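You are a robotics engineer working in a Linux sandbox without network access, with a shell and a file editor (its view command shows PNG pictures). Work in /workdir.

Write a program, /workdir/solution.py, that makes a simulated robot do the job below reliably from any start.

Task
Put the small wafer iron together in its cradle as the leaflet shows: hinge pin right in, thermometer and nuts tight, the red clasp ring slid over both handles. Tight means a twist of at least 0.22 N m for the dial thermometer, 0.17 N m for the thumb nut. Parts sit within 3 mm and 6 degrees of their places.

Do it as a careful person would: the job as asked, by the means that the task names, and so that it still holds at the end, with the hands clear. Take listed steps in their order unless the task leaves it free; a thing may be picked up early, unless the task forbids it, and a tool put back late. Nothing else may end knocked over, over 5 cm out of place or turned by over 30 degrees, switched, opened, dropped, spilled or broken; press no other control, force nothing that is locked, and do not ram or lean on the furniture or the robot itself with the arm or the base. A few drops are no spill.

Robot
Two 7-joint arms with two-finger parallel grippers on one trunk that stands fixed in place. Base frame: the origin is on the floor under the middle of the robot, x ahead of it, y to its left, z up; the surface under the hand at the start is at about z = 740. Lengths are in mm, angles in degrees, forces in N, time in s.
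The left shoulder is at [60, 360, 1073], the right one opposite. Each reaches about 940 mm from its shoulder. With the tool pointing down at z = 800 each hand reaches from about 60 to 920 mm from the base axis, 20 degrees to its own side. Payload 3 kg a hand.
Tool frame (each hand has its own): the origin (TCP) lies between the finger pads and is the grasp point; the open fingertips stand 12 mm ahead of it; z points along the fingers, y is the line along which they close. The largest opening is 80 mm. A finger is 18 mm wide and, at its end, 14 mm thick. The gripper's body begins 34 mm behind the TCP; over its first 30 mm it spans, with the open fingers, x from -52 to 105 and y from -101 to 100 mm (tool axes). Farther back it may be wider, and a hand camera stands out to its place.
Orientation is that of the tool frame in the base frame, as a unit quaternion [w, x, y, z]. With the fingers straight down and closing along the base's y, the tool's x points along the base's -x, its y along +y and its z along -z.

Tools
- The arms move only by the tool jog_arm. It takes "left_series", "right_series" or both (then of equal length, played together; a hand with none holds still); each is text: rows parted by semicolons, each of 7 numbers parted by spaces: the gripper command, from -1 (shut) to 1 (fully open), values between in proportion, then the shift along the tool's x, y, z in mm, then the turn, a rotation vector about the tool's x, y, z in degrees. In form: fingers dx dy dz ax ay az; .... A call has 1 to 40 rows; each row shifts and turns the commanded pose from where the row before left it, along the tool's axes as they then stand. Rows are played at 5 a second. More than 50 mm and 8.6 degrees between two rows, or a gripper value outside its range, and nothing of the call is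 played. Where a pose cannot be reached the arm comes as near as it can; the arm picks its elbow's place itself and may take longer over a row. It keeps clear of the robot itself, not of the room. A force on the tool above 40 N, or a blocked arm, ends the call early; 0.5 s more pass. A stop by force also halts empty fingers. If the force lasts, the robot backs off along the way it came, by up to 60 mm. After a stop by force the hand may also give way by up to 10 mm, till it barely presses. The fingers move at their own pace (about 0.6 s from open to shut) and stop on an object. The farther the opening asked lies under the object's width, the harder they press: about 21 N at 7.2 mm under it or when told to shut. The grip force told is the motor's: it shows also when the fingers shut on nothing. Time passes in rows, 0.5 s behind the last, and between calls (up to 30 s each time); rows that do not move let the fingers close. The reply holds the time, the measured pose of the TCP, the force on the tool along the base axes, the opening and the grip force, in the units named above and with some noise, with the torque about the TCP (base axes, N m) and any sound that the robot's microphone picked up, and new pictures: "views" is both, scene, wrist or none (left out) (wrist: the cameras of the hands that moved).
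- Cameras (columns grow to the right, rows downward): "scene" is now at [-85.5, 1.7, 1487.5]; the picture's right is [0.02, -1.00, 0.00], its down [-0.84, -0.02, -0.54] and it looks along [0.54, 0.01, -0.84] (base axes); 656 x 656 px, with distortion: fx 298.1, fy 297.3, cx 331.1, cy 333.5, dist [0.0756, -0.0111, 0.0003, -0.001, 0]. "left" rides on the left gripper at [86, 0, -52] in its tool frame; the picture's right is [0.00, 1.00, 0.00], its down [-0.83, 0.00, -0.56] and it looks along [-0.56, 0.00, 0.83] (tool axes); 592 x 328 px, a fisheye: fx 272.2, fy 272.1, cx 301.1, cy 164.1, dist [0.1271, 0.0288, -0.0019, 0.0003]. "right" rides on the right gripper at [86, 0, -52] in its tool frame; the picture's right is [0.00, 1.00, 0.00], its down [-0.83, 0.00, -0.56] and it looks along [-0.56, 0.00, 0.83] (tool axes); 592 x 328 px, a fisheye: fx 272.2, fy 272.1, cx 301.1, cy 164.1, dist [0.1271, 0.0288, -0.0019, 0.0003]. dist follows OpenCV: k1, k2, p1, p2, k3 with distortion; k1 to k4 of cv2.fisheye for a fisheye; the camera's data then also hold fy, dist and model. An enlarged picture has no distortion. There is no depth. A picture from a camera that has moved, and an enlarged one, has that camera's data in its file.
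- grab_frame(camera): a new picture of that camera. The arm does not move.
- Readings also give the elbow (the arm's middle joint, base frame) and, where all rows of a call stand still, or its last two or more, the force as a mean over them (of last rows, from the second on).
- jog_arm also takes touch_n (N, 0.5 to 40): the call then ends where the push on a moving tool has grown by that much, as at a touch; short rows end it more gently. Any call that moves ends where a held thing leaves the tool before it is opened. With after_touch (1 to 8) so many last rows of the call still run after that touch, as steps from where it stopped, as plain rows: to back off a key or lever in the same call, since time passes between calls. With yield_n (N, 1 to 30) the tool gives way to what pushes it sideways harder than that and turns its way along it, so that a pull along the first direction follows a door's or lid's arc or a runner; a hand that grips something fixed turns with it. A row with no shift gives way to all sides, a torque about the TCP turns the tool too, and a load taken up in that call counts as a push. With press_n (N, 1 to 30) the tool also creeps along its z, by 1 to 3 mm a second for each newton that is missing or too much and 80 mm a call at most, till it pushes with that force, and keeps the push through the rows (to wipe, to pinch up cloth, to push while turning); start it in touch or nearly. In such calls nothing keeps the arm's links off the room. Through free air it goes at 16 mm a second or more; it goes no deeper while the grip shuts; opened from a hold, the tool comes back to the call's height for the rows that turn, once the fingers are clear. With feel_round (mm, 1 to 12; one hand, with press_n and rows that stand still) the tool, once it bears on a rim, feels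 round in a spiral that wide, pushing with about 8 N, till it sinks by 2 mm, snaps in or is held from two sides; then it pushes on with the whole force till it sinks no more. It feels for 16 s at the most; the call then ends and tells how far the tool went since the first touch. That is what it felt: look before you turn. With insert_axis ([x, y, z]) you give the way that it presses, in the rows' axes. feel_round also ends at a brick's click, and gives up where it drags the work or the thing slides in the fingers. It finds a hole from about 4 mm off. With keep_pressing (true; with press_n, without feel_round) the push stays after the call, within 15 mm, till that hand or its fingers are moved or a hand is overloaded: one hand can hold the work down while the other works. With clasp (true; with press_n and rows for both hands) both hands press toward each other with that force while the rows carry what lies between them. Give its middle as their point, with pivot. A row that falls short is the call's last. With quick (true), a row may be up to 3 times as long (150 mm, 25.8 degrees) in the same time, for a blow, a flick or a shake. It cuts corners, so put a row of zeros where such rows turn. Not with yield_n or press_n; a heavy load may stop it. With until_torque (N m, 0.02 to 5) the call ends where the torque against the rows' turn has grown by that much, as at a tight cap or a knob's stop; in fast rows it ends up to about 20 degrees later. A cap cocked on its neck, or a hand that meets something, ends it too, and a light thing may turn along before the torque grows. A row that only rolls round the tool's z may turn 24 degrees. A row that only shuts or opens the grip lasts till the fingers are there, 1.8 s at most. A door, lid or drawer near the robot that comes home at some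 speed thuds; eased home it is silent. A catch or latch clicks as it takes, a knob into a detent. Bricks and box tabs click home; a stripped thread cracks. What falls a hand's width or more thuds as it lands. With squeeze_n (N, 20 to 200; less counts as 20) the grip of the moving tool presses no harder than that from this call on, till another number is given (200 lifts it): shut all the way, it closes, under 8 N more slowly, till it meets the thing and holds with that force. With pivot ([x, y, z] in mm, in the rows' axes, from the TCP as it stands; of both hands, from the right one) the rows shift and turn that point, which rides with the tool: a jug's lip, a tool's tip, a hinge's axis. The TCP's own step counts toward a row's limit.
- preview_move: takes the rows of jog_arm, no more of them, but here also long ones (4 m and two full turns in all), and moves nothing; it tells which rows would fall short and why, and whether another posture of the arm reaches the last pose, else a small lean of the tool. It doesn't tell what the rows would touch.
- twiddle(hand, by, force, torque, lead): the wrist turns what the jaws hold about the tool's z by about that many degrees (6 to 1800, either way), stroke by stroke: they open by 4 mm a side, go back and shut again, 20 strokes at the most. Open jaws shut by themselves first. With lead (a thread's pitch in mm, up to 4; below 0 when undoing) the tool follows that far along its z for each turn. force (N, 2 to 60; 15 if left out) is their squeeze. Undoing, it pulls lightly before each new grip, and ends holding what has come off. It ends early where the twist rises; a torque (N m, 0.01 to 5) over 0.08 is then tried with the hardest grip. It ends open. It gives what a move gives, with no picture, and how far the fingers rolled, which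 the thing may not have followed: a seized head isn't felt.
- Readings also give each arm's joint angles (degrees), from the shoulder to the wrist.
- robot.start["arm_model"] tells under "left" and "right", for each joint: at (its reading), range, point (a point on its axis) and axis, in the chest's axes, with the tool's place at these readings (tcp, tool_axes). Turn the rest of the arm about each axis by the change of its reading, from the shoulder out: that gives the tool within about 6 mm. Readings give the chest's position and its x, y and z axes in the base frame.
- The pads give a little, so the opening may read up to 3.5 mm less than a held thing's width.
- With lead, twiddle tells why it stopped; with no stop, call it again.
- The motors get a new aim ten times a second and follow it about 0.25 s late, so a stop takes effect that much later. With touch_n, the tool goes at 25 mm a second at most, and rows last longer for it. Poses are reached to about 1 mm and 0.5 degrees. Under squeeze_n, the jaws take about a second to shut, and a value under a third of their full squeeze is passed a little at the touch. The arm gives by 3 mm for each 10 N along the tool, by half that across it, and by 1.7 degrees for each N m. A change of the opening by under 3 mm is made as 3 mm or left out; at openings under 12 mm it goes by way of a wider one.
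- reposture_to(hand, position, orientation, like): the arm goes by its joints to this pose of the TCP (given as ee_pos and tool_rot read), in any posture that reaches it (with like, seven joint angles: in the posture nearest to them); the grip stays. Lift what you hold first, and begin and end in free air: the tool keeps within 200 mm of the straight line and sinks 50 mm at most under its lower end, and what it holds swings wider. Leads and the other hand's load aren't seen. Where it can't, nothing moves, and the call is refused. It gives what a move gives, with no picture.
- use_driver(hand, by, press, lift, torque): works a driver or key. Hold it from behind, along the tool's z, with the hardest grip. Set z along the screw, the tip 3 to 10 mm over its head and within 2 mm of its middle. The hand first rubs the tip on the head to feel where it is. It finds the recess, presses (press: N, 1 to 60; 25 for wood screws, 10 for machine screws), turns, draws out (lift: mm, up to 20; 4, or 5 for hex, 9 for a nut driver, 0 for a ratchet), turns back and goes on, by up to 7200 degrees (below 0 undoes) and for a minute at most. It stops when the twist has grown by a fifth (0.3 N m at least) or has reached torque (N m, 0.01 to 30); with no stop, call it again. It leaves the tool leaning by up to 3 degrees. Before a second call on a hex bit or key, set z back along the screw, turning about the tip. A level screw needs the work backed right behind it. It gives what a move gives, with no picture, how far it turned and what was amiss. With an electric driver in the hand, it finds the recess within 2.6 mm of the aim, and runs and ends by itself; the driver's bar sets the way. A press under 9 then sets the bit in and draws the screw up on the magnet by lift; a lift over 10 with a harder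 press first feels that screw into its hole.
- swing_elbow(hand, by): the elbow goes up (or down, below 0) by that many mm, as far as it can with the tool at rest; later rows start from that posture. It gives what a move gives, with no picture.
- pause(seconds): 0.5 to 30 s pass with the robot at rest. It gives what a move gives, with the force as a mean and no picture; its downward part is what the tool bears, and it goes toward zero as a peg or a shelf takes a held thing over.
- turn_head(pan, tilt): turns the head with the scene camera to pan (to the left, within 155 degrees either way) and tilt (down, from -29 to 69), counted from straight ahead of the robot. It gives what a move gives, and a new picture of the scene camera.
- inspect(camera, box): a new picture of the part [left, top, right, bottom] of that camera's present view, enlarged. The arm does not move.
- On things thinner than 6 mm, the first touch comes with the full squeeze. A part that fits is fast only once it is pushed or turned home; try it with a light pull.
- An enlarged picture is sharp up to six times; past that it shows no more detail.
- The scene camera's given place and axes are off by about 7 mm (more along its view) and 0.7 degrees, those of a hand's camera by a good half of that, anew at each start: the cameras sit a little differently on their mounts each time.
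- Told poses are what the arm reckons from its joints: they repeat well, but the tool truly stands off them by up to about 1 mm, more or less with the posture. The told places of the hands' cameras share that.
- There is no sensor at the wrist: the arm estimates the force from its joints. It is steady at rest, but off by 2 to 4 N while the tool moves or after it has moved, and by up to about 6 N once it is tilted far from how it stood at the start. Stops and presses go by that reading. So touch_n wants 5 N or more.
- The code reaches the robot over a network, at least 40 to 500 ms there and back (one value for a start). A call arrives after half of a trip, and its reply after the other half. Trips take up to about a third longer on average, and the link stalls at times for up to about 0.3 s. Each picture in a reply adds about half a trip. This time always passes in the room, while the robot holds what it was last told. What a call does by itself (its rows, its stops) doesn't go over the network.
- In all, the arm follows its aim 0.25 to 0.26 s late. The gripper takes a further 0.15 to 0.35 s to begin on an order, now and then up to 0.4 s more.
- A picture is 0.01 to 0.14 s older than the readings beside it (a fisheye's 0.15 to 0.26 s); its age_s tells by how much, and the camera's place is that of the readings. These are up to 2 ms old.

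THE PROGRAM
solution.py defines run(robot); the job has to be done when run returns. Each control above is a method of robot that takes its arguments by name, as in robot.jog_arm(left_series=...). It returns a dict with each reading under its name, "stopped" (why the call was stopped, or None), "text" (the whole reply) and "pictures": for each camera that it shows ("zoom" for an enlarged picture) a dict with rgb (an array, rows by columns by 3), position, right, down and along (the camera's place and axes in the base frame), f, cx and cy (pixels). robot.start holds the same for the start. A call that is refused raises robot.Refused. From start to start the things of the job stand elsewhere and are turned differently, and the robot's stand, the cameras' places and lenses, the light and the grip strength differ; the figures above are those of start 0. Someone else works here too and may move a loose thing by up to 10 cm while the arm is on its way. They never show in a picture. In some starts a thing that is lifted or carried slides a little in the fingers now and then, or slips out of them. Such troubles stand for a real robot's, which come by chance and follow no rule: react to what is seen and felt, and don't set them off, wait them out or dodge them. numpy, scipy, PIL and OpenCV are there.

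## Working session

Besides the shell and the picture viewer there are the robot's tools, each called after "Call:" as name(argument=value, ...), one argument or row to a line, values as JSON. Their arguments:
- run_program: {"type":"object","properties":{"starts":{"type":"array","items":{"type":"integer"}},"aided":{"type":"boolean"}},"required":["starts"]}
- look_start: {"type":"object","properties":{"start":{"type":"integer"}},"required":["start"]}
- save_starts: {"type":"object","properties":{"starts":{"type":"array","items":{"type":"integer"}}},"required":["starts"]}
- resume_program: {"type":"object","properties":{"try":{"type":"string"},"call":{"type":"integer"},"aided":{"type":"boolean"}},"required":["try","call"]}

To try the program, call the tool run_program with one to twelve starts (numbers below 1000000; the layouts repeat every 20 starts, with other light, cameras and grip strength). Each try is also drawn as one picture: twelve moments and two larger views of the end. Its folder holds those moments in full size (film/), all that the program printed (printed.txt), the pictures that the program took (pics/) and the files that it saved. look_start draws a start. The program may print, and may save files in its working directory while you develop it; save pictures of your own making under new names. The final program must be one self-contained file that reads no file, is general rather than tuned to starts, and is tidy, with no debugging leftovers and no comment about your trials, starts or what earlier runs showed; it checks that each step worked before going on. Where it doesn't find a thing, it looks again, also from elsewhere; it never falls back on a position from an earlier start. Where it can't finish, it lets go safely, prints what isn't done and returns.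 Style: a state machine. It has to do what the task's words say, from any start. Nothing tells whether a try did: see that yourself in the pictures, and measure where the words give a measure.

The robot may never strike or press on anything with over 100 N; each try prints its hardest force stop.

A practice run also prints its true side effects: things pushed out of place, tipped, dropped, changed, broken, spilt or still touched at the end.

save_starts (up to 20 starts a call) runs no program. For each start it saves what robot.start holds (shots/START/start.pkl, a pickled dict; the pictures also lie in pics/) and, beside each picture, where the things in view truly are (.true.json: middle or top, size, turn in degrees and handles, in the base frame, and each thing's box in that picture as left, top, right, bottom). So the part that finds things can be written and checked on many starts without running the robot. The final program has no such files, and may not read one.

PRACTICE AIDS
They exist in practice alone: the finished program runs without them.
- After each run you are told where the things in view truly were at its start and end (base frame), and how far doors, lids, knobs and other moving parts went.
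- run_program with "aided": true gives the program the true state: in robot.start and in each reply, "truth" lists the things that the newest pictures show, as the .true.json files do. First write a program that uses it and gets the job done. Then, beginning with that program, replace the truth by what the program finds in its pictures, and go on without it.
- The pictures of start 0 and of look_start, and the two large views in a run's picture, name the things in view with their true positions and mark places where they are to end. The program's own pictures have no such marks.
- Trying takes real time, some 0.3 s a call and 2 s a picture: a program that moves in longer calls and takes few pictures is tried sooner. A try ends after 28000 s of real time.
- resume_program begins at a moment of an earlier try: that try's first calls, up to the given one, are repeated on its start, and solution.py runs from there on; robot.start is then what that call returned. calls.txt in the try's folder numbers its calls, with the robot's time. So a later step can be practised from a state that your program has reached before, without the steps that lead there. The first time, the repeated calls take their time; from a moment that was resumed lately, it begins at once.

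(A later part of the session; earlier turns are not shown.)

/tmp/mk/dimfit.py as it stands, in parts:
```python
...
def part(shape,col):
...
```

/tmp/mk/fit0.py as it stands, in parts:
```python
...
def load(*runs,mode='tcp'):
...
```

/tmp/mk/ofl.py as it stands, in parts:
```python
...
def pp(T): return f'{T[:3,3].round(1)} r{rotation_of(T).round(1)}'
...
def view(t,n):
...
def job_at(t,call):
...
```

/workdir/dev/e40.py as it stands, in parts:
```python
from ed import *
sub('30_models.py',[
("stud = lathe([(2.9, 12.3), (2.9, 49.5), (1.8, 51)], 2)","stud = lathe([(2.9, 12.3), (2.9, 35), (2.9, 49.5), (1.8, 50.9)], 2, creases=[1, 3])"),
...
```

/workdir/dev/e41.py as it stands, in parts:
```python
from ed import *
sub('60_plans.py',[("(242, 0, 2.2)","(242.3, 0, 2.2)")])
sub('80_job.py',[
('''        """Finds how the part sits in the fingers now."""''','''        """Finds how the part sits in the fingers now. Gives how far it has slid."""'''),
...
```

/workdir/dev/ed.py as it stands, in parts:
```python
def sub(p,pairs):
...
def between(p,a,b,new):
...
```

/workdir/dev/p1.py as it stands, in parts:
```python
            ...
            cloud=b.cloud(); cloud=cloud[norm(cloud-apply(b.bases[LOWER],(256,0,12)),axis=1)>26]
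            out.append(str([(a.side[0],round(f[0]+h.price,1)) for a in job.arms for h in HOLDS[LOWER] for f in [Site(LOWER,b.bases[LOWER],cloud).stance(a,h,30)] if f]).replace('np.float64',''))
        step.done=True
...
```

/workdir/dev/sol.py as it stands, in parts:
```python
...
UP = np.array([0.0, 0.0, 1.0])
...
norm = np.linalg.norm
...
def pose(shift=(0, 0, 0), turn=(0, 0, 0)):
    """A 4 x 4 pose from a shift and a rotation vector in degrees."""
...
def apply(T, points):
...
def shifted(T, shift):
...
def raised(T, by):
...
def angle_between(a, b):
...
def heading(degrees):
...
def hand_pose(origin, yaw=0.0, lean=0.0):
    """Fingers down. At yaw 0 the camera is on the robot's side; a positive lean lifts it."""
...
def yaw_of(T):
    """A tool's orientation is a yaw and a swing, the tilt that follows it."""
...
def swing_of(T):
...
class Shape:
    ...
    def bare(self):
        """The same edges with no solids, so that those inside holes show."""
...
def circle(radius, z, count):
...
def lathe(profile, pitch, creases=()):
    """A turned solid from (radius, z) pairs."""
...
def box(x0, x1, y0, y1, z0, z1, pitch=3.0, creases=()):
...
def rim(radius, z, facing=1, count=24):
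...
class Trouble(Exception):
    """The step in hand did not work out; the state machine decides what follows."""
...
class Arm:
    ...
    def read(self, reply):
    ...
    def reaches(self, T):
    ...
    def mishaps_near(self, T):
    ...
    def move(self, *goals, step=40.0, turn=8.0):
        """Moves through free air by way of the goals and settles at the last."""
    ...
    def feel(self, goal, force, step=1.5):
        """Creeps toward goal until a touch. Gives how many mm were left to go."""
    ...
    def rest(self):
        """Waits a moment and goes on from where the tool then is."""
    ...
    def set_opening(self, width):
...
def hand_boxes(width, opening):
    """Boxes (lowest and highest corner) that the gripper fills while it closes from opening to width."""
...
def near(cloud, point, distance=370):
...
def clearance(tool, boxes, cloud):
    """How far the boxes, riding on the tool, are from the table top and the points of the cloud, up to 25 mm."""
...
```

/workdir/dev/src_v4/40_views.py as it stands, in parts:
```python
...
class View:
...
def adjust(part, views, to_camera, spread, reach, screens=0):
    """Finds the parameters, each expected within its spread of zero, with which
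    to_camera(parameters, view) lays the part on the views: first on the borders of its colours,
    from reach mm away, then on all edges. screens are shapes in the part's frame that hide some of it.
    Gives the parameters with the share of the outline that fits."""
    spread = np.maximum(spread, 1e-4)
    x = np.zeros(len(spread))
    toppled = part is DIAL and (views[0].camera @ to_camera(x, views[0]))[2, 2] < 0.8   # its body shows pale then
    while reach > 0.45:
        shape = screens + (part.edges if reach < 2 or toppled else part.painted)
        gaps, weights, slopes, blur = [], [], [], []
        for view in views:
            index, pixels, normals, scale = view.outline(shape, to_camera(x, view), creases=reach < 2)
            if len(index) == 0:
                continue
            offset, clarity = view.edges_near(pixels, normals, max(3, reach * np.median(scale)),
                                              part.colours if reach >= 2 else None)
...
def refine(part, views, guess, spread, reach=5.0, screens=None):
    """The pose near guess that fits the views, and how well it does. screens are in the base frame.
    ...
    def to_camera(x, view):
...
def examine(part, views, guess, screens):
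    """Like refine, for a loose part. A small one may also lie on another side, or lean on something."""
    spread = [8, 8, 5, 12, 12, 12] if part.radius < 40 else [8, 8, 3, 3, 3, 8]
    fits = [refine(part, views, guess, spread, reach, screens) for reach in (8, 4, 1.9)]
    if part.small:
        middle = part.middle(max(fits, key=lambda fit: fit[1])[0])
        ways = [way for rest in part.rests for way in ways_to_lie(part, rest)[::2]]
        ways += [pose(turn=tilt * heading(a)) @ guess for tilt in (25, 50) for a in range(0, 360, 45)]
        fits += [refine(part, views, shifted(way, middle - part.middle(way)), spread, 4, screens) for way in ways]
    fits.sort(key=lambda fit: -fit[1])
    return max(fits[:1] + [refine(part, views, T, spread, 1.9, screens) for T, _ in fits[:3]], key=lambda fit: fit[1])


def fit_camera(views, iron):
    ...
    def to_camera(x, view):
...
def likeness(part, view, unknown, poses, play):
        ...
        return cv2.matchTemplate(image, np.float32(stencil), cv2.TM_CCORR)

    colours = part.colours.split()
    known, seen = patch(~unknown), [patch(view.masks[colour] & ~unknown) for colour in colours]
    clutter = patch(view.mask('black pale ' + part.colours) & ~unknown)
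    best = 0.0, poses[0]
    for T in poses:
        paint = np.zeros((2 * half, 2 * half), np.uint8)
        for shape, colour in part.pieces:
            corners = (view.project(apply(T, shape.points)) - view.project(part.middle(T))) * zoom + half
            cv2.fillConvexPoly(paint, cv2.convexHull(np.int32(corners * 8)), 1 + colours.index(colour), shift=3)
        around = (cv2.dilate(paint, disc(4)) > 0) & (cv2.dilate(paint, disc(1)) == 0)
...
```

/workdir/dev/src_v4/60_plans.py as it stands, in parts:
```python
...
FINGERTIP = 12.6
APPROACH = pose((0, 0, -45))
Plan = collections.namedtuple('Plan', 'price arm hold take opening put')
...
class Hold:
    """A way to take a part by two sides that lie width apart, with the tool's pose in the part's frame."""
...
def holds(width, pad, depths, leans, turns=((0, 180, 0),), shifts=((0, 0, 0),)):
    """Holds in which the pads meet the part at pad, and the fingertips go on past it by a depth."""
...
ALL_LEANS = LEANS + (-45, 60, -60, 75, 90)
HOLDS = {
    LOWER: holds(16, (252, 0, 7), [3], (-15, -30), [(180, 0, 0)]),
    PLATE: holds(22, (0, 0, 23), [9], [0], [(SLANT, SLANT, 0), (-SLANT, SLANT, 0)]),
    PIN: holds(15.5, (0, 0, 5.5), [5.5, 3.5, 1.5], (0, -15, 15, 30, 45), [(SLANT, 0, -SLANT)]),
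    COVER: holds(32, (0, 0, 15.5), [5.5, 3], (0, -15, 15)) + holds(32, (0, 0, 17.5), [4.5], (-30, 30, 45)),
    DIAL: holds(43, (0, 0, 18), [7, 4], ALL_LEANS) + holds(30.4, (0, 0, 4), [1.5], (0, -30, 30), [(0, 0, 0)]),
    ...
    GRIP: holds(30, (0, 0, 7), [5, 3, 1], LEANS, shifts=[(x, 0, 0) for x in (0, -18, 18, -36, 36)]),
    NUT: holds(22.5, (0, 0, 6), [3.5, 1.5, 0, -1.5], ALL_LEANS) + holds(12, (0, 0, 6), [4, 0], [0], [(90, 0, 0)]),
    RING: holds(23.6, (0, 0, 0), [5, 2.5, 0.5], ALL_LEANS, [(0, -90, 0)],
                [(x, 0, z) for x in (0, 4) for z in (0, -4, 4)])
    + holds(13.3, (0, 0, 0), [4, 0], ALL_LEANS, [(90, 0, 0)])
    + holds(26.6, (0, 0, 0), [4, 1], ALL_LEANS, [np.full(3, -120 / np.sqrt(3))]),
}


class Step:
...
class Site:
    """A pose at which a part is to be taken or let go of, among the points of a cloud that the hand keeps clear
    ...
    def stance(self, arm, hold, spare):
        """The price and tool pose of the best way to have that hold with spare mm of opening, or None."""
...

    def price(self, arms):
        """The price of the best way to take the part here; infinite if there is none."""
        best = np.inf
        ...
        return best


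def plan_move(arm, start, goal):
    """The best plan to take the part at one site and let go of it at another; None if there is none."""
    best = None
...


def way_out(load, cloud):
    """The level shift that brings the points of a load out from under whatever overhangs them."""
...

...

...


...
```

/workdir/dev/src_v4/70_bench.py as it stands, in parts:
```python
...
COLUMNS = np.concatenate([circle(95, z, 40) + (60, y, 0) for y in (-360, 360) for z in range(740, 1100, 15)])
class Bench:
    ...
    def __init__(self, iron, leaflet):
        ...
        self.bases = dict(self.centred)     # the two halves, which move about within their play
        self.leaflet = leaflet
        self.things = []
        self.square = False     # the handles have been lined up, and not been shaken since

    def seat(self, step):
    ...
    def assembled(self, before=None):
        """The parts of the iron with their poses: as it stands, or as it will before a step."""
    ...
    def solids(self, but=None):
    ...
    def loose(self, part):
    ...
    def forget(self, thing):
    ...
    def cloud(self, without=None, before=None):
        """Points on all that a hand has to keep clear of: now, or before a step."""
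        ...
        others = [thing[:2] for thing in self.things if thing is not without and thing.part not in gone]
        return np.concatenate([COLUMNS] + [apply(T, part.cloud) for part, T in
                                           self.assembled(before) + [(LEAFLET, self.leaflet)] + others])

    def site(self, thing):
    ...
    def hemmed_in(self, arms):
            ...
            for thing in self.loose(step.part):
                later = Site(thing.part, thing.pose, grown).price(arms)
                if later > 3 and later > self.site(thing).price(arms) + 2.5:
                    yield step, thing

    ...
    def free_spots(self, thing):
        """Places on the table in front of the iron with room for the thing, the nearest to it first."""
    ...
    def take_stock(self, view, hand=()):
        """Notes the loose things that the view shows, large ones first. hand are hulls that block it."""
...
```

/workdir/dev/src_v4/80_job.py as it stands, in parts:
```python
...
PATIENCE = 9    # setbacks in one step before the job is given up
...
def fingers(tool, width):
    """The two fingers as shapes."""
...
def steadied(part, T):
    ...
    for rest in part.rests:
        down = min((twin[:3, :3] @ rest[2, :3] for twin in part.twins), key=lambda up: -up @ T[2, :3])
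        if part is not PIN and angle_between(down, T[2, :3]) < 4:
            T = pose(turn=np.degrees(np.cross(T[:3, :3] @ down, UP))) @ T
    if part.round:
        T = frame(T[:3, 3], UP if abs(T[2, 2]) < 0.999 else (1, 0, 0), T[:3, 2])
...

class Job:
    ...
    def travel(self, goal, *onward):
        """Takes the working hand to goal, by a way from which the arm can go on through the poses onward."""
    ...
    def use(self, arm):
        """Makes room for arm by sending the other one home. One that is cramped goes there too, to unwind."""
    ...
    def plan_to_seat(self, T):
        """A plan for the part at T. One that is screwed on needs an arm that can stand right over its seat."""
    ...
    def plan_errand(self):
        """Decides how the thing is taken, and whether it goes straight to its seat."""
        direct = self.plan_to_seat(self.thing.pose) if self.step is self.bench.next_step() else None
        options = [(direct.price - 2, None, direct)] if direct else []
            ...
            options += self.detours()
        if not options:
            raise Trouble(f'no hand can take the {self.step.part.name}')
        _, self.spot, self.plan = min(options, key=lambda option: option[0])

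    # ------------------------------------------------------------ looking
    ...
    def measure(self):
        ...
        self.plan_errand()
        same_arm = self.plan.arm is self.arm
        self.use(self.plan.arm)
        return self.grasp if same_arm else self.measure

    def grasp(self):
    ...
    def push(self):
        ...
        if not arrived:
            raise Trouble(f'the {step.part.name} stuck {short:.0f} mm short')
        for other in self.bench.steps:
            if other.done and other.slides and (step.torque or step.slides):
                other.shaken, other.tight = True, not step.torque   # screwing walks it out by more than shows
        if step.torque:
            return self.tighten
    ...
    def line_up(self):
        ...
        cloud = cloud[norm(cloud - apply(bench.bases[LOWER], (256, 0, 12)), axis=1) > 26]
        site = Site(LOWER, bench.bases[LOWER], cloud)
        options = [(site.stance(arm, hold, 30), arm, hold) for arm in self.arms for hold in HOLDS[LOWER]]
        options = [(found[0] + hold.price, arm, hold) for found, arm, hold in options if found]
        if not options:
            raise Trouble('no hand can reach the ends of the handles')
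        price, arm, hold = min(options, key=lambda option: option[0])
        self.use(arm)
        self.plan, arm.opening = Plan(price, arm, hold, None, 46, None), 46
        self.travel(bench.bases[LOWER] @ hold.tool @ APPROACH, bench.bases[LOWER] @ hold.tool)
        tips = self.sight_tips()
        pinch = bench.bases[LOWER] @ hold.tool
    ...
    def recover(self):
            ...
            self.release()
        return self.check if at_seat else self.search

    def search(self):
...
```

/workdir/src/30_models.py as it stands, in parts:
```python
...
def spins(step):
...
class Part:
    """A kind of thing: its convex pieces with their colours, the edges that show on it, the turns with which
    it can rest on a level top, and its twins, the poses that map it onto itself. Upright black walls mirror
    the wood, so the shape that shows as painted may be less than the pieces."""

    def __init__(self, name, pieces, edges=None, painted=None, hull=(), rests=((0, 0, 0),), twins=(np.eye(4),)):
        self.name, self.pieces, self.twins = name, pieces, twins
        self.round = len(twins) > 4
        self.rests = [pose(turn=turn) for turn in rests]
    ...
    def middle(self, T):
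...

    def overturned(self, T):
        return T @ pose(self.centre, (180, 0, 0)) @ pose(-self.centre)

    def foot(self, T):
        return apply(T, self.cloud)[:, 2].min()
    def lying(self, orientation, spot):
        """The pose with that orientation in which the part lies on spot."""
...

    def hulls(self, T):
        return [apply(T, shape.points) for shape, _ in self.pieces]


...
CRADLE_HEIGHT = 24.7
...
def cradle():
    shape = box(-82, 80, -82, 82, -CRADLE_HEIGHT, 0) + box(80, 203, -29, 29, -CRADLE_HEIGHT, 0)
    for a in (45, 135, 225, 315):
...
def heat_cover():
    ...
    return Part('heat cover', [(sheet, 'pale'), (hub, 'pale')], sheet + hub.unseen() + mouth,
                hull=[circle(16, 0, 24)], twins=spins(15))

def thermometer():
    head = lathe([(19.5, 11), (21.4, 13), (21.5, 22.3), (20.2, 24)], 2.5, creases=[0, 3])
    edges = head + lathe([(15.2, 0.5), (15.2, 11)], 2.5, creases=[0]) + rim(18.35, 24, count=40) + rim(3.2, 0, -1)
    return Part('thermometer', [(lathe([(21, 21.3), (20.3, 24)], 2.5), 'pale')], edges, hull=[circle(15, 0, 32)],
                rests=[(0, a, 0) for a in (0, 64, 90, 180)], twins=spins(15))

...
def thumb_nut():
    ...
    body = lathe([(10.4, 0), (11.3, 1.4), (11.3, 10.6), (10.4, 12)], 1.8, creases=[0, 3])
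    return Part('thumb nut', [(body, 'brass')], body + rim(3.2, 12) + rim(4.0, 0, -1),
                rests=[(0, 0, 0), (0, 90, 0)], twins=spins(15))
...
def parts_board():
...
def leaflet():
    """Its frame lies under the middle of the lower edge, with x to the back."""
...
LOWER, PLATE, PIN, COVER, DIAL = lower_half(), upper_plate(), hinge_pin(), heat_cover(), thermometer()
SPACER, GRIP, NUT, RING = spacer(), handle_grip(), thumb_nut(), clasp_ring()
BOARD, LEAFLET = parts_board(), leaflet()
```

```bash
cd /workdir/dev; python3 - <<'EOF'
from ed import *
sub('30_models.py',[
("""    it can rest on a level top, and its twins, the poses that map it onto itself. Upright black walls mirror
    the wood, so the shape that shows as painted may be less than the pieces.\"\"\"

    def __init__(self, name, pieces, edges=None, painted=None, hull=(), rests=((0, 0, 0),), twins=(np.eye(4),)):
        self.name, self.pieces, self.twins = name, pieces, twins
""","""    it can rest on the table, and its twins, the poses that map it onto itself. Upright walls mirror the wood,
    so the shape that shows as painted may be less than the pieces, and more pieces may show when it has toppled.\"\"\"

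    def __init__(self, name, pieces, edges=None, painted=None, toppled=None, hull=(), rests=((0, 0, 0),),
                 twins=(np.eye(4),)):
        self.name, self.pieces, self.toppled, self.twins = name, pieces, toppled, twins
"""),
("""    def hulls(self, T):
        return [apply(T, shape.points) for shape, _ in self.pieces]
""","""    def showing(self, T):
        return self.toppled if self.toppled and T[2, 2] < 0.8 else self.pieces

    def hulls(self, T):
        return [apply(T, shape.points) for shape, _ in self.showing(T)]
"""),
("""    edges = head + lathe([(15.2, 0.5), (15.2, 11)], 2.5, creases=[0]) + rim(18.35, 24, count=40) + rim(3.2, 0, -1)
    return Part('thermometer', [(lathe([(21, 21.3), (20.3, 24)], 2.5), 'pale')], edges, hull=[circle(15, 0, 32)],
                rests=[(0, a, 0) for a in (0, 64, 90, 180)], twins=spins(15))""",
"""    boss, face = lathe([(15.2, 0.5), (15.2, 11)], 2.5, creases=[0]), lathe([(21, 21.3), (20.3, 24)], 2.5)
    return Part('thermometer', [(face, 'pale')], head + boss + rim(18.35, 24, count=40) + rim(3.2, 0, -1),
                toppled=[(head, 'pale'), (boss, 'pale')], hull=[circle(15, 0, 32)],
                rests=[(0, a, 0) for a in (0, 64, 90, 180)], twins=spins(15))"""),
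("""                hull=[circle(16, 0, 24)], twins=spins(15))""","""                hull=[circle(16, 0, 24)], rests=[(0, 0, 0), (0, 25, 0)], twins=spins(15))"""),
("""[(body, 'brass')], body + rim(3.2, 12) + rim(4.0, 0, -1),""","""[(body, 'brass')], body.bare() + rim(3.2, 12) + rim(4.1, 0, -1) + rim(3.3, 0.9, -1),"""),
("""BOARD, LEAFLET = parts_board(), leaflet()""","""BOARD, LEAFLET = parts_board(), leaflet()
TOP = Part('top of a part', [(rim(1, 0), 'pale')], twins=spins(15))"""),
])
sub('40_views.py',[
("""    toppled = part is DIAL and (views[0].camera @ to_camera(x, views[0]))[2, 2] < 0.8   # its body shows pale then
""","""    toppled = part.showing(views[0].camera @ to_camera(x, views[0])) is part.toppled
"""),
("""        for shape, colour in part.pieces:
            corners""","""        for shape, colour in part.showing(T):
            corners"""),
("""    fits.sort(key=lambda fit: -fit[1])
    return max(fits[:1] + [refine(part, views, T, spread, 1.9, screens) for T, _ in fits[:3]], key=lambda fit: fit[1])
""","""    fits.sort(key=lambda fit: -fit[1])
    finalists = [T for T, _ in fits[:3]] + [part.overturned(fits[0][0])] * part.small
    return max(fits[:1] + [refine(part, views, T, spread, 1.9, screens) for T in finalists], key=lambda fit: fit[1])
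"""),
])
sub('60_plans.py',[
("""    NUT: holds(22.5, (0, 0, 6), [3.5, 1.5, 0, -1.5], ALL_LEANS) + holds(12, (0, 0, 6), [4, 0], [0], [(90, 0, 0)]),
""","""    NUT: holds(22.5, (0, 0, 6), [3.5, 1.5, 0, -1.5], ALL_LEANS, [(0, 180, 0), (0, 0, 0)])
    + holds(12, (0, 0, 6), [4, 0], [0], [(90, 0, 0)]),
"""),
("""    + holds(26.6, (0, 0, 0), [4, 1], ALL_LEANS, [np.full(3, -120 / np.sqrt(3))]),
""","""    + holds(26.6, (0, 0, 0), [4, 1], ALL_LEANS, [np.full(3, -120 / np.sqrt(3))]),
    TOP: [Hold(abs(lean) / 15, 0, hand_pose((0, 0, 0), 0, lean) @ pose((edge, 0, -FINGERTIP)))
          for lean, edge in ((0, 0), (0, -5), (15, 7), (-15, -7), (30, 7), (-30, -7), (45, 7))],
"""),
])
between('60_plans.py',"    def price(self, arms):","def plan_move",'''    def easiest(self, arms, spare=7):
        """The best plan to take the part here, with no goal. Its price is infinite if there is none."""
        best = Plan(np.inf, *[None] * 5)
        for hold, arm in itertools.product(HOLDS[self.part], arms):
            found = hold.price < best.price - 0.5 and self.stance(arm, hold, spare)
            if found and hold.price + found[0] < best.price:
                best = Plan(hold.price + found[0], arm, hold, found[1], hold.width + spare, None)
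        return best


''')
sub('60_plans.py',[("""def way_out(load, cloud):""",'''def plan_drag(arms, load, cloud):
    """A plan to draw the points of a load into the open with the shut fingertips on its top; None if there is none."""
    top, tree = load[load[:, 2] > load[:, 2].max() - 1.5].mean(0), KDTree(cloud[:, :2])
    shift = max((45 * heading(a) for a in range(0, 360, 15)),
                key=lambda shift: tree.query(np.linspace(top + shift / 4, top + shift, 10)[:, :2])[0].min())
    plan = Site(TOP, pose(top), cloud, shift).easiest(arms, 0)
    return plan.arm and plan._replace(put=shifted(plan.take, shift))


def way_out(load, cloud):''')])
sub('70_bench.py',[
("""        self.leaflet = leaflet
""","""        self.leaflet = leaflet
        self.fixed = np.concatenate([COLUMNS, apply(iron, cradle().points)])
"""),
("""        return np.concatenate([COLUMNS] + [apply(T, part.cloud) for part, T in
                                           self.assembled(before) + [(LEAFLET, self.leaflet)] + others])""",
"""        return np.concatenate([self.fixed] + [apply(T, part.cloud) for part, T in
                                              self.assembled(before) + [(LEAFLET, self.leaflet)] + others])"""),
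("""                later = Site(thing.part, thing.pose, grown).price(arms)
                if later > 3 and later > self.site(thing).price(arms) + 2.5:""",
"""                later = Site(thing.part, thing.pose, grown).easiest(arms).price
                if later > 3 and later > self.site(thing).easiest(arms).price + 2.5:"""),
])
sub('30_models.py',[("box(80, 203, -29, 29, -CRADLE_HEIGHT, 0)","box(80, 203, -30.5, 30.5, -CRADLE_HEIGHT, 0)")])
sub('80_job.py',[
("""        down = min((twin[:3, :3] @ rest[2, :3] for twin in part.twins), key=lambda up: -up @ T[2, :3])
        if part is not PIN and angle_between(down, T[2, :3]) < 4:
            T = pose(turn=np.degrees(np.cross(T[:3, :3] @ down, UP))) @ T
""","""        up = max((sign * twin[:3, :3] @ rest[2, :3] for twin in part.twins for sign in (1, -1)), key=T[2, :3].dot)
        if part is not PIN and angle_between(up, T[2, :3]) < 4:
            T = pose(turn=np.degrees(np.cross(T[:3, :3] @ up, UP))) @ T
"""),
("""        \"\"\"Decides how the thing is taken, and whether it goes straight to its seat.\"\"\"
""","""        \"\"\"Decides how the thing is taken, and whether it goes straight to its seat. If it lies too tight for
        that, it is dragged out first.\"\"\"
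"""),
("""        if not options:
            raise Trouble(f'no hand can take the {self.step.part.name}')
        _, self.spot, self.plan = min(options, key=lambda option: option[0])
""","""        price, self.spot, plan = min(options, key=lambda option: option[0], default=(0, None, None))
        if plan is None or price > 7 and any(arm.mishaps_near(plan.take) for arm in self.arms):
            plan = plan_drag(self.arms, apply(thing.pose, thing.part.cloud), self.bench.cloud(thing)) or plan
        if plan is None:
            raise Trouble(f'no hand can take the {thing.part.name}')
        self.plan = plan
"""),
("""        direct = self.plan_to_seat(self.thing.pose) if self.step""","""        thing = self.thing
        direct = self.plan_to_seat(thing.pose) if self.step"""),
("""        same_arm = self.plan.arm is self.arm
        self.use(self.plan.arm)
        return self.grasp if same_arm else self.measure
""","""        state = self.measure if self.plan.arm is not self.arm else self.grasp if self.plan.opening else self.drag
        self.use(self.plan.arm)
        return state

    def drag(self):
        \"\"\"Draws the part into the open with the fingertips on its top.\"\"\"
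        arm, plan = self.arm, self.plan
        self.bench.forget(self.thing)
        arm.set_opening(0)
        self.travel(plan.take @ APPROACH, plan.take, plan.put)
        arm.feel(plan.take @ pose((0, 0, 5)), 6)
        arm.move(raised(arm.aim, -1.5))
        arm.feel(shifted(arm.aim, (plan.put - plan.take)[:3, 3]), 15, 3)
        arm.move(arm.aim @ APPROACH)
        arm.set_opening(40)
        self.setbacks[self.step] += 1
        return self.search if self.setbacks[self.step] < PATIENCE else self.finish
"""),
("""            raise Trouble(f'the {step.part.name} stuck {short:.0f} mm short')
""","""            raise Trouble(f'the {step.part.name} stuck {short:.0f} mm short')
        if step.part is NUT and short < 1 and not step.turns:
            self.spot = NUT.lying(arm.tcp @ self.held, self.bench.free_spots(self.thing)[0])
            raise Trouble('the thumb nut meets no thread: it seems to be upside down')
"""),
("""        site = Site(LOWER, bench.bases[LOWER], cloud)
        options = [(site.stance(arm, hold, 30), arm, hold) for arm in self.arms for hold in HOLDS[LOWER]]
        options = [(found[0] + hold.price, arm, hold) for found, arm, hold in options if found]
        if not options:
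            raise Trouble('no hand can reach the ends of the handles')
        price, arm, hold = min(options, key=lambda option: option[0])
        self.use(arm)
        self.plan, arm.opening = Plan(price, arm, hold, None, 46, None), 46
        self.travel(bench.bases[LOWER] @ hold.tool @ APPROACH, bench.bases[LOWER] @ hold.tool)
""","""        plan = Site(LOWER, bench.bases[LOWER], cloud).easiest(self.arms, 30)
        arm, hold = plan.arm, plan.hold
        if arm is None:
            raise Trouble('no hand can reach the ends of the handles')
        self.use(arm)
        self.plan, arm.opening = plan, plan.opening
        self.travel(plan.take @ APPROACH, plan.take)
"""),
("""        return self.check if at_seat else self.search
""","""        return self.check if at_seat else self.search if self.setbacks[step] % 4 < 3 else self.survey
"""),
])
EOF
./build.sh; cat > s7.py <<'EOF'
from s1 import *
def stock(t,call,ns,part):
    job=job_at(t,call); b=job.bench; b.fixed=np.concatenate([COLUMNS,apply(b.centred[LOWER],cradle().points)])
    for n in ns:
        v=view(t,n); b.things=[x for x in b.things if x.part is not part]; t0=time.time()
        b.take_stock(v,[f.points for f in fingers(v.tool,60)] if v.tool is not None else ())
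        print(t,n,[(part.middle(x.pose).round(),x.pose[:3,2].round(2),round(x.trust,2)) for x in b.loose(part)],f'{time.time()-t0:.1f}s')
    return job
job=stock('039_start202',231,[53,54,62,63,67,58],DIAL)
for ns in ([59,60],[64,65]):
    T,m=examine(DIAL,[view('039_start202',n) for n in ns],job.bench.loose(DIAL)[0].pose,job.bench.solids()); print(DIAL.middle(T),T[:3,2],m,DIAL.foot(T))
job=stock('039_start203',175,[45,46,47,48,50],COVER)
for t,c in (('039_start200',530),('039_start208',384)):
    import os
    c=min(int(f[:-4]) for f in os.listdir(f'/workdir/runs/{t}/snap') if int(f[:-4])>=c+(12 if '200' in t else 0))
    job=job_at(t,c); b=job.bench; b.fixed=np.concatenate([COLUMNS,apply(b.centred[LOWER],cradle().points)]); print(c,job.thing.part.name,pp(job.thing.pose))
    if not any(x is job.thing for x in b.things): b.things=[x for x in b.things if norm((x.pose-job.thing.pose)[:3,3])>25]
    t0=time.time(); job.plan_errand(); p=job.plan; print(p.price,p.arm.side,p.opening,p.take[:3,3],yaw_of(p.take),swing_of(p.take),p.put[:3,3],time.time()-t0)
    p=plan_drag(job.arms,apply(job.thing.pose,job.thing.part.cloud),b.cloud(job.thing)); print(p.price,p.arm.side,p.opening,p.take[:3,3],yaw_of(p.take),swing_of(p.take),p.put[:3,3])
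for lean,edge in ((30,7),(30,-7)):
    T=hand_pose((0,0,0),0,lean)@pose((edge,0,-FINGERTIP)); print(lean,edge,apply(T,[(9,0,FINGERTIP),(-9,0,FINGERTIP)]))
EOF
python3 s7.py
```

```text
039_start202 53 [(array([ 707., -158.,  752.]), array([-0., -0.,  1.]), 0.39)] 0.5s
039_start202 54 [(array([ 720., -162.,  752.]), array([ 0., -0., -1.]), 0.52)] 0.6s
039_start202 62 [(array([417.,   8., 759.]), array([0.88, 0.16, 0.44]), 0.4)] 1.0s
039_start202 63 [(array([418.,   9., 759.]), array([0.89, 0.1 , 0.44]), 0.37)] 1.0s
039_start202 67 [(array([418.,   0., 759.]), array([0.89, 0.14, 0.44]), 0.39)] 1.1s
039_start202 58 [(array([418.,   0., 759.]), array([0.88, 0.17, 0.44]), 0.36)] 1.1sTraceback (most recent call last):
  File "/workdir/dev/s7.py", line 11, in <module>
    T,m=examine(DIAL,[view('039_start202',n) for n in ns],job.bench.loose(DIAL)[0].pose,job.bench.solids()); print(DIAL.middle(T),T[:3,2],m,DIAL.foot(T))
        ~~~~~~~^^^^^^^^^^^^^^^^^^^^^^^^^^^^^^^^^^^^^^^^^^^^^^^^^^^^^^^^^^^^^^^^^^^^^^^^^^^^^^^^^^^^^^^^^^^^
  File "/workdir/dev/sol.py", line 566, in examine
    finalists = [T for T, _ in fits[:3]] + [part.overturned(fits[0][0])] * part.small
                                           ~~~~~~~~~~~~~~~~~~~~~~~~~~~~~~^~~~~~~~~~~~
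TypeError: can't multiply sequence by non-int of type 'numpy.bool'
```

```bash
cd /workdir/dev; python3 - <<'EOF'
from ed import *
sub('30_models.py',[("""    def overturned(self, T):
        return T @ pose(self.centre, (180, 0, 0)) @ pose(-self.centre)

""","")])
sub('40_views.py',[("""    finalists = [T for T, _ in fits[:3]] + [part.overturned(fits[0][0])] * part.small
""","""    finalists = [T for T, _ in fits[:3]]
    if part is NUT:     # its two faces differ in the mouth of the hole alone
        finalists.append(finalists[0] @ pose(2 * NUT.centre, (180, 0, 0)))
""")])
EOF
./build.sh; python3 s7.py
```

```text
039_start202 53 [(array([ 707., -158.,  752.]), array([-0., -0.,  1.]), 0.39)] 0.5s
039_start202 54 [(array([ 720., -162.,  752.]), array([ 0., -0., -1.]), 0.52)] 0.6s
039_start202 62 [(array([417.,   8., 759.]), array([0.88, 0.16, 0.44]), 0.4)] 1.0s
039_start202 63 [(array([418.,   9., 759.]), array([0.89, 0.1 , 0.44]), 0.37)] 1.0s
039_start202 67 [(array([418.,   0., 759.]), array([0.89, 0.14, 0.44]), 0.39)] 1.1s
039_start202 58 [(array([418.,   0., 759.]), array([0.88, 0.17, 0.44]), 0.36)] 1.0s
[418.82   4.55 758.4 ] [0.87 0.16 0.46] 0.6686561744304521 739.5852134638953
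[418.43   5.36 759.7 ] [0.87 0.16 0.46] 0.6988787796247407 740.8608514386331
039_start203 45 [] 0.9s
039_start203 46 [] 0.6s
039_start203 47 [(array([616., 230., 777.]), array([0.12, 0.41, 0.91]), 0.4)] 0.8s
039_start203 48 [(array([617., 232., 777.]), array([0.07, 0.42, 0.91]), 0.71)] 1.5s
039_start203 50 [(array([617., 232., 777.]), array([0.07, 0.42, 0.91]), 0.71)] 1.2s
548 thumb nut [ 568.6 -143.   741. ] r[-0. -0.  0.]Traceback (most recent call last):
  File "/workdir/dev/s7.py", line 18, in <module>
    t0=time.time(); job.plan_errand(); p=job.plan; print(p.price,p.arm.side,p.opening,p.take[:3,3],yaw_of(p.take),swing_of(p.take),p.put[:3,3],time.time()-t0)
                    ~~~~~~~~~~~~~~~^^
  File "/workdir/dev/sol.py", line 1355, in plan_errand
    raise Trouble(f'no hand can take the {thing.part.name}')
sol.Trouble: no hand can take the thumb nut
```

```bash
cd /workdir/dev; cat > s8.py <<'EOF'
from s1 import *
for lean,edge in ((30,7),(30,-7)):
    T=hand_pose((0,0,0),0,lean)@pose((edge,0,-FINGERTIP)); print(lean,edge,apply(T,[(9,0,FINGERTIP),(-9,0,FINGERTIP)]).ravel())
for t,c in (('039_start200',548),('039_start208',384)):
    job=job_at(t,c); b=job.bench; b.fixed=np.concatenate([COLUMNS,apply(b.centred[LOWER],cradle().points)]); th=job.thing
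    b.things=[x for x in b.things if norm((x.pose-th.pose)[:3,3])>25]
    load,cloud=apply(th.pose,th.part.cloud),b.cloud(th)
    top, tree = load[load[:, 2] > load[:, 2].max() - 1.5].mean(0), KDTree(cloud[:, :2])
    shift = max((45 * heading(a) for a in range(0, 360, 15)), key=lambda shift: tree.query(np.linspace(top + shift / 4, top + shift, 10)[:, :2])[0].min())
    print(top,shift,pp(b.bases[LOWER]))
    cl=near(cloud,top)
    for lean in (0,15,-15,30,-30,45,-45,55):
      for edge in (0,7*np.sign(lean)) if lean else (0,-5):
        g=[(clearance(T:=hand_pose(top,yaw,lean)@pose((edge,0,-FINGERTIP)),hand_boxes(0,0),cl),yaw,[a.reaches(T) for a in job.arms]) for yaw in range(-180,180,15)]
        print(lean,edge,[(round(x[0],1),x[1],x[2]) for x in sorted(g,key=lambda x:-x[0])[:2]])
EOF
python3 s8.py | sed 's/np.float64//g; s/np.True_/T/g; s/np.False_/F/g'
```

```text
30 7 [-13.86   0.     8.     1.73   0.    -1.  ]
30 -7 [-1.73  0.    1.   13.86  0.   -8.  ]
[ 568.58 -142.97  752.37] [-43.47 -11.65   0.  ] [593.3  75.2 764.6] r[ -0.    0.  -89.9]
0 0 [((0.0), -180, [T, T]), ((0.0), -165, [T, T])]
0 -5 [((0.0), -180, [T, T]), ((0.0), -165, [T, T])]
15 0 [((0.0), -180, [T, T]), ((0.0), -165, [T, T])]
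15 7 [((0.0), -180, [T, T]), ((0.0), -165, [T, T])]
-15 0 [((0.0), -180, [T, T]), ((0.0), -165, [T, T])]
-15 -7 [((0.0), -180, [T, T]), ((0.0), -165, [T, T])]
30 0 [((0.0), -180, [T, T]), ((0.0), -165, [T, T])]
30 7 [((0.0), -180, [T, T]), ((0.0), -165, [T, T])]
-30 0 [((0.0), -180, [F, T]), ((0.0), -165, [F, T])]
-30 -7 [((0.0), -180, [F, T]), ((0.0), -165, [T, T])]
45 0 [((1.2), -150, [T, T]), ((0.5), -165, [T, T])]
45 7 [((0.2), -180, [T, T]), ((0.0), -165, [T, T])]
-45 0 [((-25.4), -180, [F, T]), ((-25.4), -165, [F, T])]
-45 -7 [((-20.4), -180, [F, T]), ((-20.4), -165, [F, T])]
55 0 [((-1.4), -180, [T, T]), ((-1.4), -165, [T, T])]
55 7 [((0.0), -180, [T, T]), ((0.0), -165, [T, T])]
[499.35  39.97 749.38] [-45.   0.   0.] [544.8 174.  764.8] r[ -0.  -0. -90.]
0 0 [((0.0), -180, [T, T]), ((0.0), -165, [T, T])]
0 -5 [((0.0), -180, [T, T]), ((0.0), -165, [T, T])]
15 0 [((0.0), -180, [T, T]), ((0.0), -165, [T, T])]
15 7 [((0.0), -180, [T, T]), ((0.0), -165, [T, T])]
-15 0 [((0.0), -180, [T, T]), ((0.0), -165, [T, T])]
-15 -7 [((0.0), -180, [T, T]), ((0.0), -165, [T, T])]
30 0 [((3.7), -165, [T, T]), ((0.0), -180, [T, T])]
30 7 [((0.0), -180, [T, T]), ((0.0), -165, [T, T])]
-30 0 [((0.0), -180, [T, T]), ((0.0), -165, [T, T])]
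-30 -7 [((0.0), -180, [T, T]), ((0.0), -165, [T, T])]
45 0 [((1.2), -165, [T, T]), ((0.7), -180, [T, T])]
45 7 [((0.9), -165, [T, T]), ((0.7), -180, [T, T])]
-45 0 [((-28.4), -180, [T, T]), ((-28.4), -165, [T, T])]
-45 -7 [((-23.4), -180, [T, T]), ((-23.4), -165, [T, T])]
55 0 [((-4.4), -180, [T, T]), ((-4.4), -165, [T, T])]
55 7 [((0.0), -180, [T, T]), ((0.0), -165, [T, T])]
```

```bash
cd /workdir/dev; python3 - <<'EOF'
s=open('s8.py').read()
i=s.index("    for lean in (0,15,-15")
s=s[:i]+'''    B=hand_boxes(0,0)
    for lean in (0,20,30,38,45,52,-20,-30):
      for x in (0,-3,-6):
        edge=8*np.sign(lean); x=x*(np.sign(lean) or 1)
        g=[(clearance(T:=pose(top,(0,0,yaw))@hand_pose((x,y,0),0,lean)@pose((edge,0,-FINGERTIP)),B,cl),yaw,y,[round(clearance(T,B[k:k+1],cl)) for k in range(7)]) for yaw in range(-180,180,15) for y in (0,9,-9)]
        g=max(g,key=lambda x:(x[0],sum(np.minimum(x[3],3))))
        if sum(np.minimum(g[3],3))>14: print(lean,x,round(g[0],1),g[1:])
'''
open('s8.py','w').write(s)
EOF
python3 s8.py | sed 's/np.float64//g; s/np.True_/T/g; s/np.False_/F/g'
```

```text
30 7 [-13.86   0.     8.     1.73   0.    -1.  ]
30 -7 [-1.73  0.    1.   13.86  0.   -8.  ]
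[ 568.58 -142.97  752.37] [-43.47 -11.65   0.  ] [593.3  75.2 764.6] r[ -0.    0.  -89.9]
38 0 0.0 (-180, 0, [0, 10, 0, 4, 3, 9, 25])
45 0 0.3 (-180, 9, [0, 13, 0, 7, 9, 10, 25])
45 -3 0.0 (-180, 0, [0, 11, 0, 4, 6, 10, 25])
45 -6 0.0 (-180, 9, [0, 8, 0, 3, 4, 10, 25])
52 0 1.0 (-180, 9, [1, 17, 1, 8, 16, 1, 25])
[499.35  39.97 749.38] [-45.   0.   0.] [544.8 174.  764.8] r[ -0.  -0. -90.]
0 0 0.0 (-180, 0, [3, 5, 3, 5, 0, 0, 25])
0 -3 0.0 (-30, -9, [4, 5, 10, 11, 2, 0, 25])
0 -6 0.0 (-45, -9, [6, 5, 10, 16, 2, 0, 25])
20 0 0.0 (-105, -9, [3, 3, 10, 21, 0, 0, 19])
20 -3 0.0 (-105, -9, [3, 3, 10, 20, 0, 0, 18])
20 -6 0.0 (-90, -9, [7, 3, 10, 21, 0, 0, 13])
30 0 0.5 (-180, 9, [1, 11, 1, 13, 1, 5, 25])
30 -3 0.0 (150, 9, [4, 15, 0, 8, 0, 4, 25])
30 -6 0.0 (0, 0, [7, 5, 7, 5, 0, 0, 23])
38 0 1.6 (-180, 9, [2, 15, 2, 16, 2, 15, 25])
38 -3 0.0 (-165, -9, [0, 12, 2, 16, 4, 12, 25])
45 0 2.0 (-180, 9, [2, 18, 2, 18, 4, 7, 25])
45 -3 0.0 (-165, -9, [0, 13, 2, 18, 12, 7, 25])
45 -6 0.0 (-165, 0, [0, 10, 0, 14, 9, 8, 25])
52 -3 0.0 (-135, 0, [0, 3, 3, 18, 0, 3, 25])
52 -6 0.0 (-150, -9, [0, 10, 3, 20, 0, 4, 25])
-20 0 0.0 (-180, 0, [5, 4, 5, 4, 0, 0, 25])
-20 3 0.0 (-180, 0, [7, 6, 7, 6, 0, 0, 25])
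-20 6 0.0 (-180, 0, [10, 9, 10, 9, 0, 0, 24])
-30 0 0.0 (-30, -9, [0, 10, 6, 17, 0, 4, 25])
-30 6 0.0 (-180, 0, [7, 5, 7, 5, 0, 0, 23])
```

```bash
cd /workdir/dev; sed -i 's/for x in (0,-3,-6)/for x in (0,3,6)/' s8.py; python3 s8.py | sed 's/np.float64//g; s/np.True_/T/g; s/np.False_/F/g' | awk '$3>0.9 || /^\[/'
```

```text
30 7 [-13.86   0.     8.     1.73   0.    -1.  ]
30 -7 [-1.73  0.    1.   13.86  0.   -8.  ]
[ 568.58 -142.97  752.37] [-43.47 -11.65   0.  ] [593.3  75.2 764.6] r[ -0.    0.  -89.9]
38 3 2.3 (-180, 9, [2, 13, 2, 9, 4, 11, 25])
38 6 5.0 (-180, 9, [5, 16, 5, 11, 7, 12, 25])
45 3 3.1 (-180, 9, [3, 16, 3, 10, 11, 10, 25])
45 6 5.9 (-180, 9, [6, 19, 6, 12, 14, 10, 25])
52 0 1.0 (-180, 9, [1, 17, 1, 8, 16, 1, 25])
52 3 1.1 (-135, -9, [2, 8, 1, 21, 7, 1, 25])
52 6 1.9 (-180, 9, [7, 22, 7, 13, 14, 2, 25])
[499.35  39.97 749.38] [-45.   0.   0.] [544.8 174.  764.8] r[ -0.  -0. -90.]
30 3 2.0 (-180, 9, [3, 14, 3, 15, 2, 6, 25])
30 6 4.9 (-165, -9, [5, 15, 8, 19, 5, 7, 25])
38 0 1.6 (-180, 9, [2, 15, 2, 16, 2, 15, 25])
38 3 3.9 (-180, 9, [4, 18, 4, 18, 4, 15, 25])
38 6 5.9 (-180, 9, [6, 20, 6, 20, 6, 15, 25])
45 0 2.0 (-180, 9, [2, 18, 2, 18, 4, 7, 25])
45 3 4.2 (-180, 9, [4, 21, 4, 21, 6, 7, 25])
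45 6 6.8 (-180, 9, [7, 22, 7, 22, 8, 7, 25])
```

```bash
cd /workdir/dev; python3 - <<'EOF'
from ed import *
sub('60_plans.py',[("""    TOP: [Hold(abs(lean) / 15, 0, hand_pose((0, 0, 0), 0, lean) @ pose((edge, 0, -FINGERTIP)))
          for lean, edge in ((0, 0), (0, -5), (15, 7), (-15, -7), (30, 7), (-30, -7), (45, 7))],
""","""    TOP: holds(0, (0, 0, 0), [0], [0])
    + holds(0, (-6, 0, 5), [0], (30, 42), shifts=[(x, y, 0) for x in (0, 3, 5) for y in (0, 9, -9)]),
""")])
sub('80_job.py',[("""        self.travel(plan.take @ APPROACH, plan.take, plan.put)
        arm.feel(plan.take @ pose((0, 0, 5)), 6)
        arm.move(raised(arm.aim, -1.5))
""","""        self.travel(raised(plan.take, 3) @ APPROACH, plan.take, plan.put)
        if arm.feel(raised(plan.take, 3), 8, 2.5) > 3:
            raise Trouble(f'something is in the way of the {self.step.part.name}')
        arm.feel(raised(plan.take, -5), 6)
        arm.move(raised(arm.aim, -1.5))
""")])
EOF
cat > h6.py <<'EOF'
MAXTROUBLE=8
_drive6=drive
def drive(job,state,until=None):
    first=job.step
    return _drive6(job,state,lambda job,state: first.done and state.__name__=='choose')
def HOOK(job,state):
    b=job.bench
    if not hasattr(b,'fixed'): b.fixed=np.concatenate([COLUMNS,apply(b.centred[LOWER],cradle().points)])
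    return state
EOF
./build.sh; python3 s7.py | tail -8; ls ../runs/039_start200/snap | sort -n | tr '\n' ' ' | tail -c 200; grep -E "^==" ../runs/039_start200/log.txt | tail -22 | head -8; cd ..; dev/resume.sh 039_start208 375 h6.py
```

```text
6.73845287141464 left 0 [ 561.15 -151.97  766.73] 180.0 [ 0. 42.  0.] [ 517.68 -163.62  766.73]
384 spacer [499.3  40.  740. ] r[-0. -0.  0.]
10.109652941188802 left 30.8 [491.81  37.96 758.51] -164.99999281971537 [-0. 30. -0.] [384.81  86.16 758.51] 6.487790107727051
5.705001058460777 right 0 [491.92  39.97 763.74] 180.0 [ 0. 42.  0.] [446.92  39.97 763.74]
30 7 [[-13.86   0.     8.  ]
 [  1.73   0.    -1.  ]]
30 -7 [[-1.73  0.    1.  ]
 [13.86  0.   -8.  ]]
507.pkl 510.pkl 511.pkl 520.pkl 527.pkl 530.pkl 534.pkl 537.pkl 539.pkl 548.pkl 550.pkl 553.pkl 562.pkl 564.pkl 567.pkl 576.pkl 578.pkl 581.pkl 590.pkl 592.pkl 595.pkl 604.pkl 606.pkl 609.pkl 618.pkl == choose thumb nut (call 537)
== measure thumb nut (call 539)
== recover thumb nut (call 548)
== search thumb nut (call 550)
== choose thumb nut (call 553)
== measure thumb nut (call 553)
== recover thumb nut (call 562)
== search thumb nut (call 564)
```

Call:
resume_program(
  try="039_start208",
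  call=375,
)

```text
start 208: the program ran to its end; ended at 1571 s after 274 calls; force stops 0; side effects: none; picture: runs/042_start208/film.png
truly, at the start (base frame, mm): upper baking plate middle [350.0, 230.0, 766.0], turned -87.0 degrees; hinge pin middle [360.0, -44.0, 756.0], turned -92.0 degrees; heat cover middle [579.0, 509.0, 751.0], turned -90.0 degrees; handle grip middle [562.0, -69.0, 747.0], turned -14.0 degrees; clasp ring middle [385.0, -332.0, 754.0], turned -178.0 degrees; heat spacer middle [477.0, 29.0, 745.0], turned -25.0 degrees; heat spacer middle [467.0, -135.0, 745.0], turned -115.0 degrees; dial thermometer middle [486.0, -240.0, 752.0], turned 91.0 degrees; thumb nut middle [368.0, -172.0, 754.0], turned 86.0 degrees; thumb nut middle [476.0, -327.0, 746.0], turned -106.0 degrees; small iron lower half middle [542.0, 95.0, 779.0], turned -90.0 degrees; leaflet middle [747.0, 140.0, 873.0], turned -93.0 degrees; iron parts board middle [362.0, -109.0, 746.0], turned -92.0 degrees
truly, at the end (base frame, mm): upper baking plate middle [539.0, 94.0, 801.0], turned -91.0 degrees; hinge pin middle [539.0, 269.0, 784.0], turned 92.0 degrees; heat cover middle [542.0, 175.0, 799.0], turned -124.0 degrees; handle grip middle [420.0, 486.0, 747.0], turned 0.0 degrees; clasp ring middle [385.0, -332.0, 754.0], turned -178.0 degrees; heat spacer middle [538.0, 31.0, 793.0], turned -30.0 degrees; heat spacer middle [467.0, -135.0, 745.0], turned -115.0 degrees; dial thermometer middle [541.0, 176.0, 822.0], turned 111.0 degrees; thumb nut middle [368.0, -172.0, 754.0], turned 86.0 degrees; thumb nut middle [476.0, -327.0, 746.0], turned -106.0 degrees; small iron lower half middle [542.0, 95.0, 779.0], turned -91.0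 degrees; leaflet middle [747.0, 140.0, 873.0], turned -93.0 degrees; iron parts board middle [362.0, -109.0, 746.0], turned -92.0 degrees; gas knob middle [321.0, 735.0, 768.0], turned -90.0 degrees; burner cup middle [417.0, 705.0, 766.0], turned -90.0 degrees; knob rest middle [327.0, 735.0, 746.0], turned -90.0 degrees
truly, parts that move: take-home box left back ear turns from 90 (shut) to 0 (open) degrees: 0 at the start, 0 to 0 on the way, 0 at the end; take-home box left lid wing turns from 90 (shut) to 0 (open) degrees: 0 at the start, 0 to 0 on the way, 0 at the end; take-home box back wall turns from 90 (shut) to 0 (open) degrees: -0 at the start, -0 to -0 on the way, -0 at the end; take-home box lid turns from 90 (shut) to 0 (open) degrees: 0 at the start, 0 to 0 on the way, 0 at the end; take-home box lid flap turns from 90 (shut) to 0 (open) degrees: 0 at the start, 0 to 0 on the way, 0 at the end
[389] grasp: something is in the way of the spacer
```

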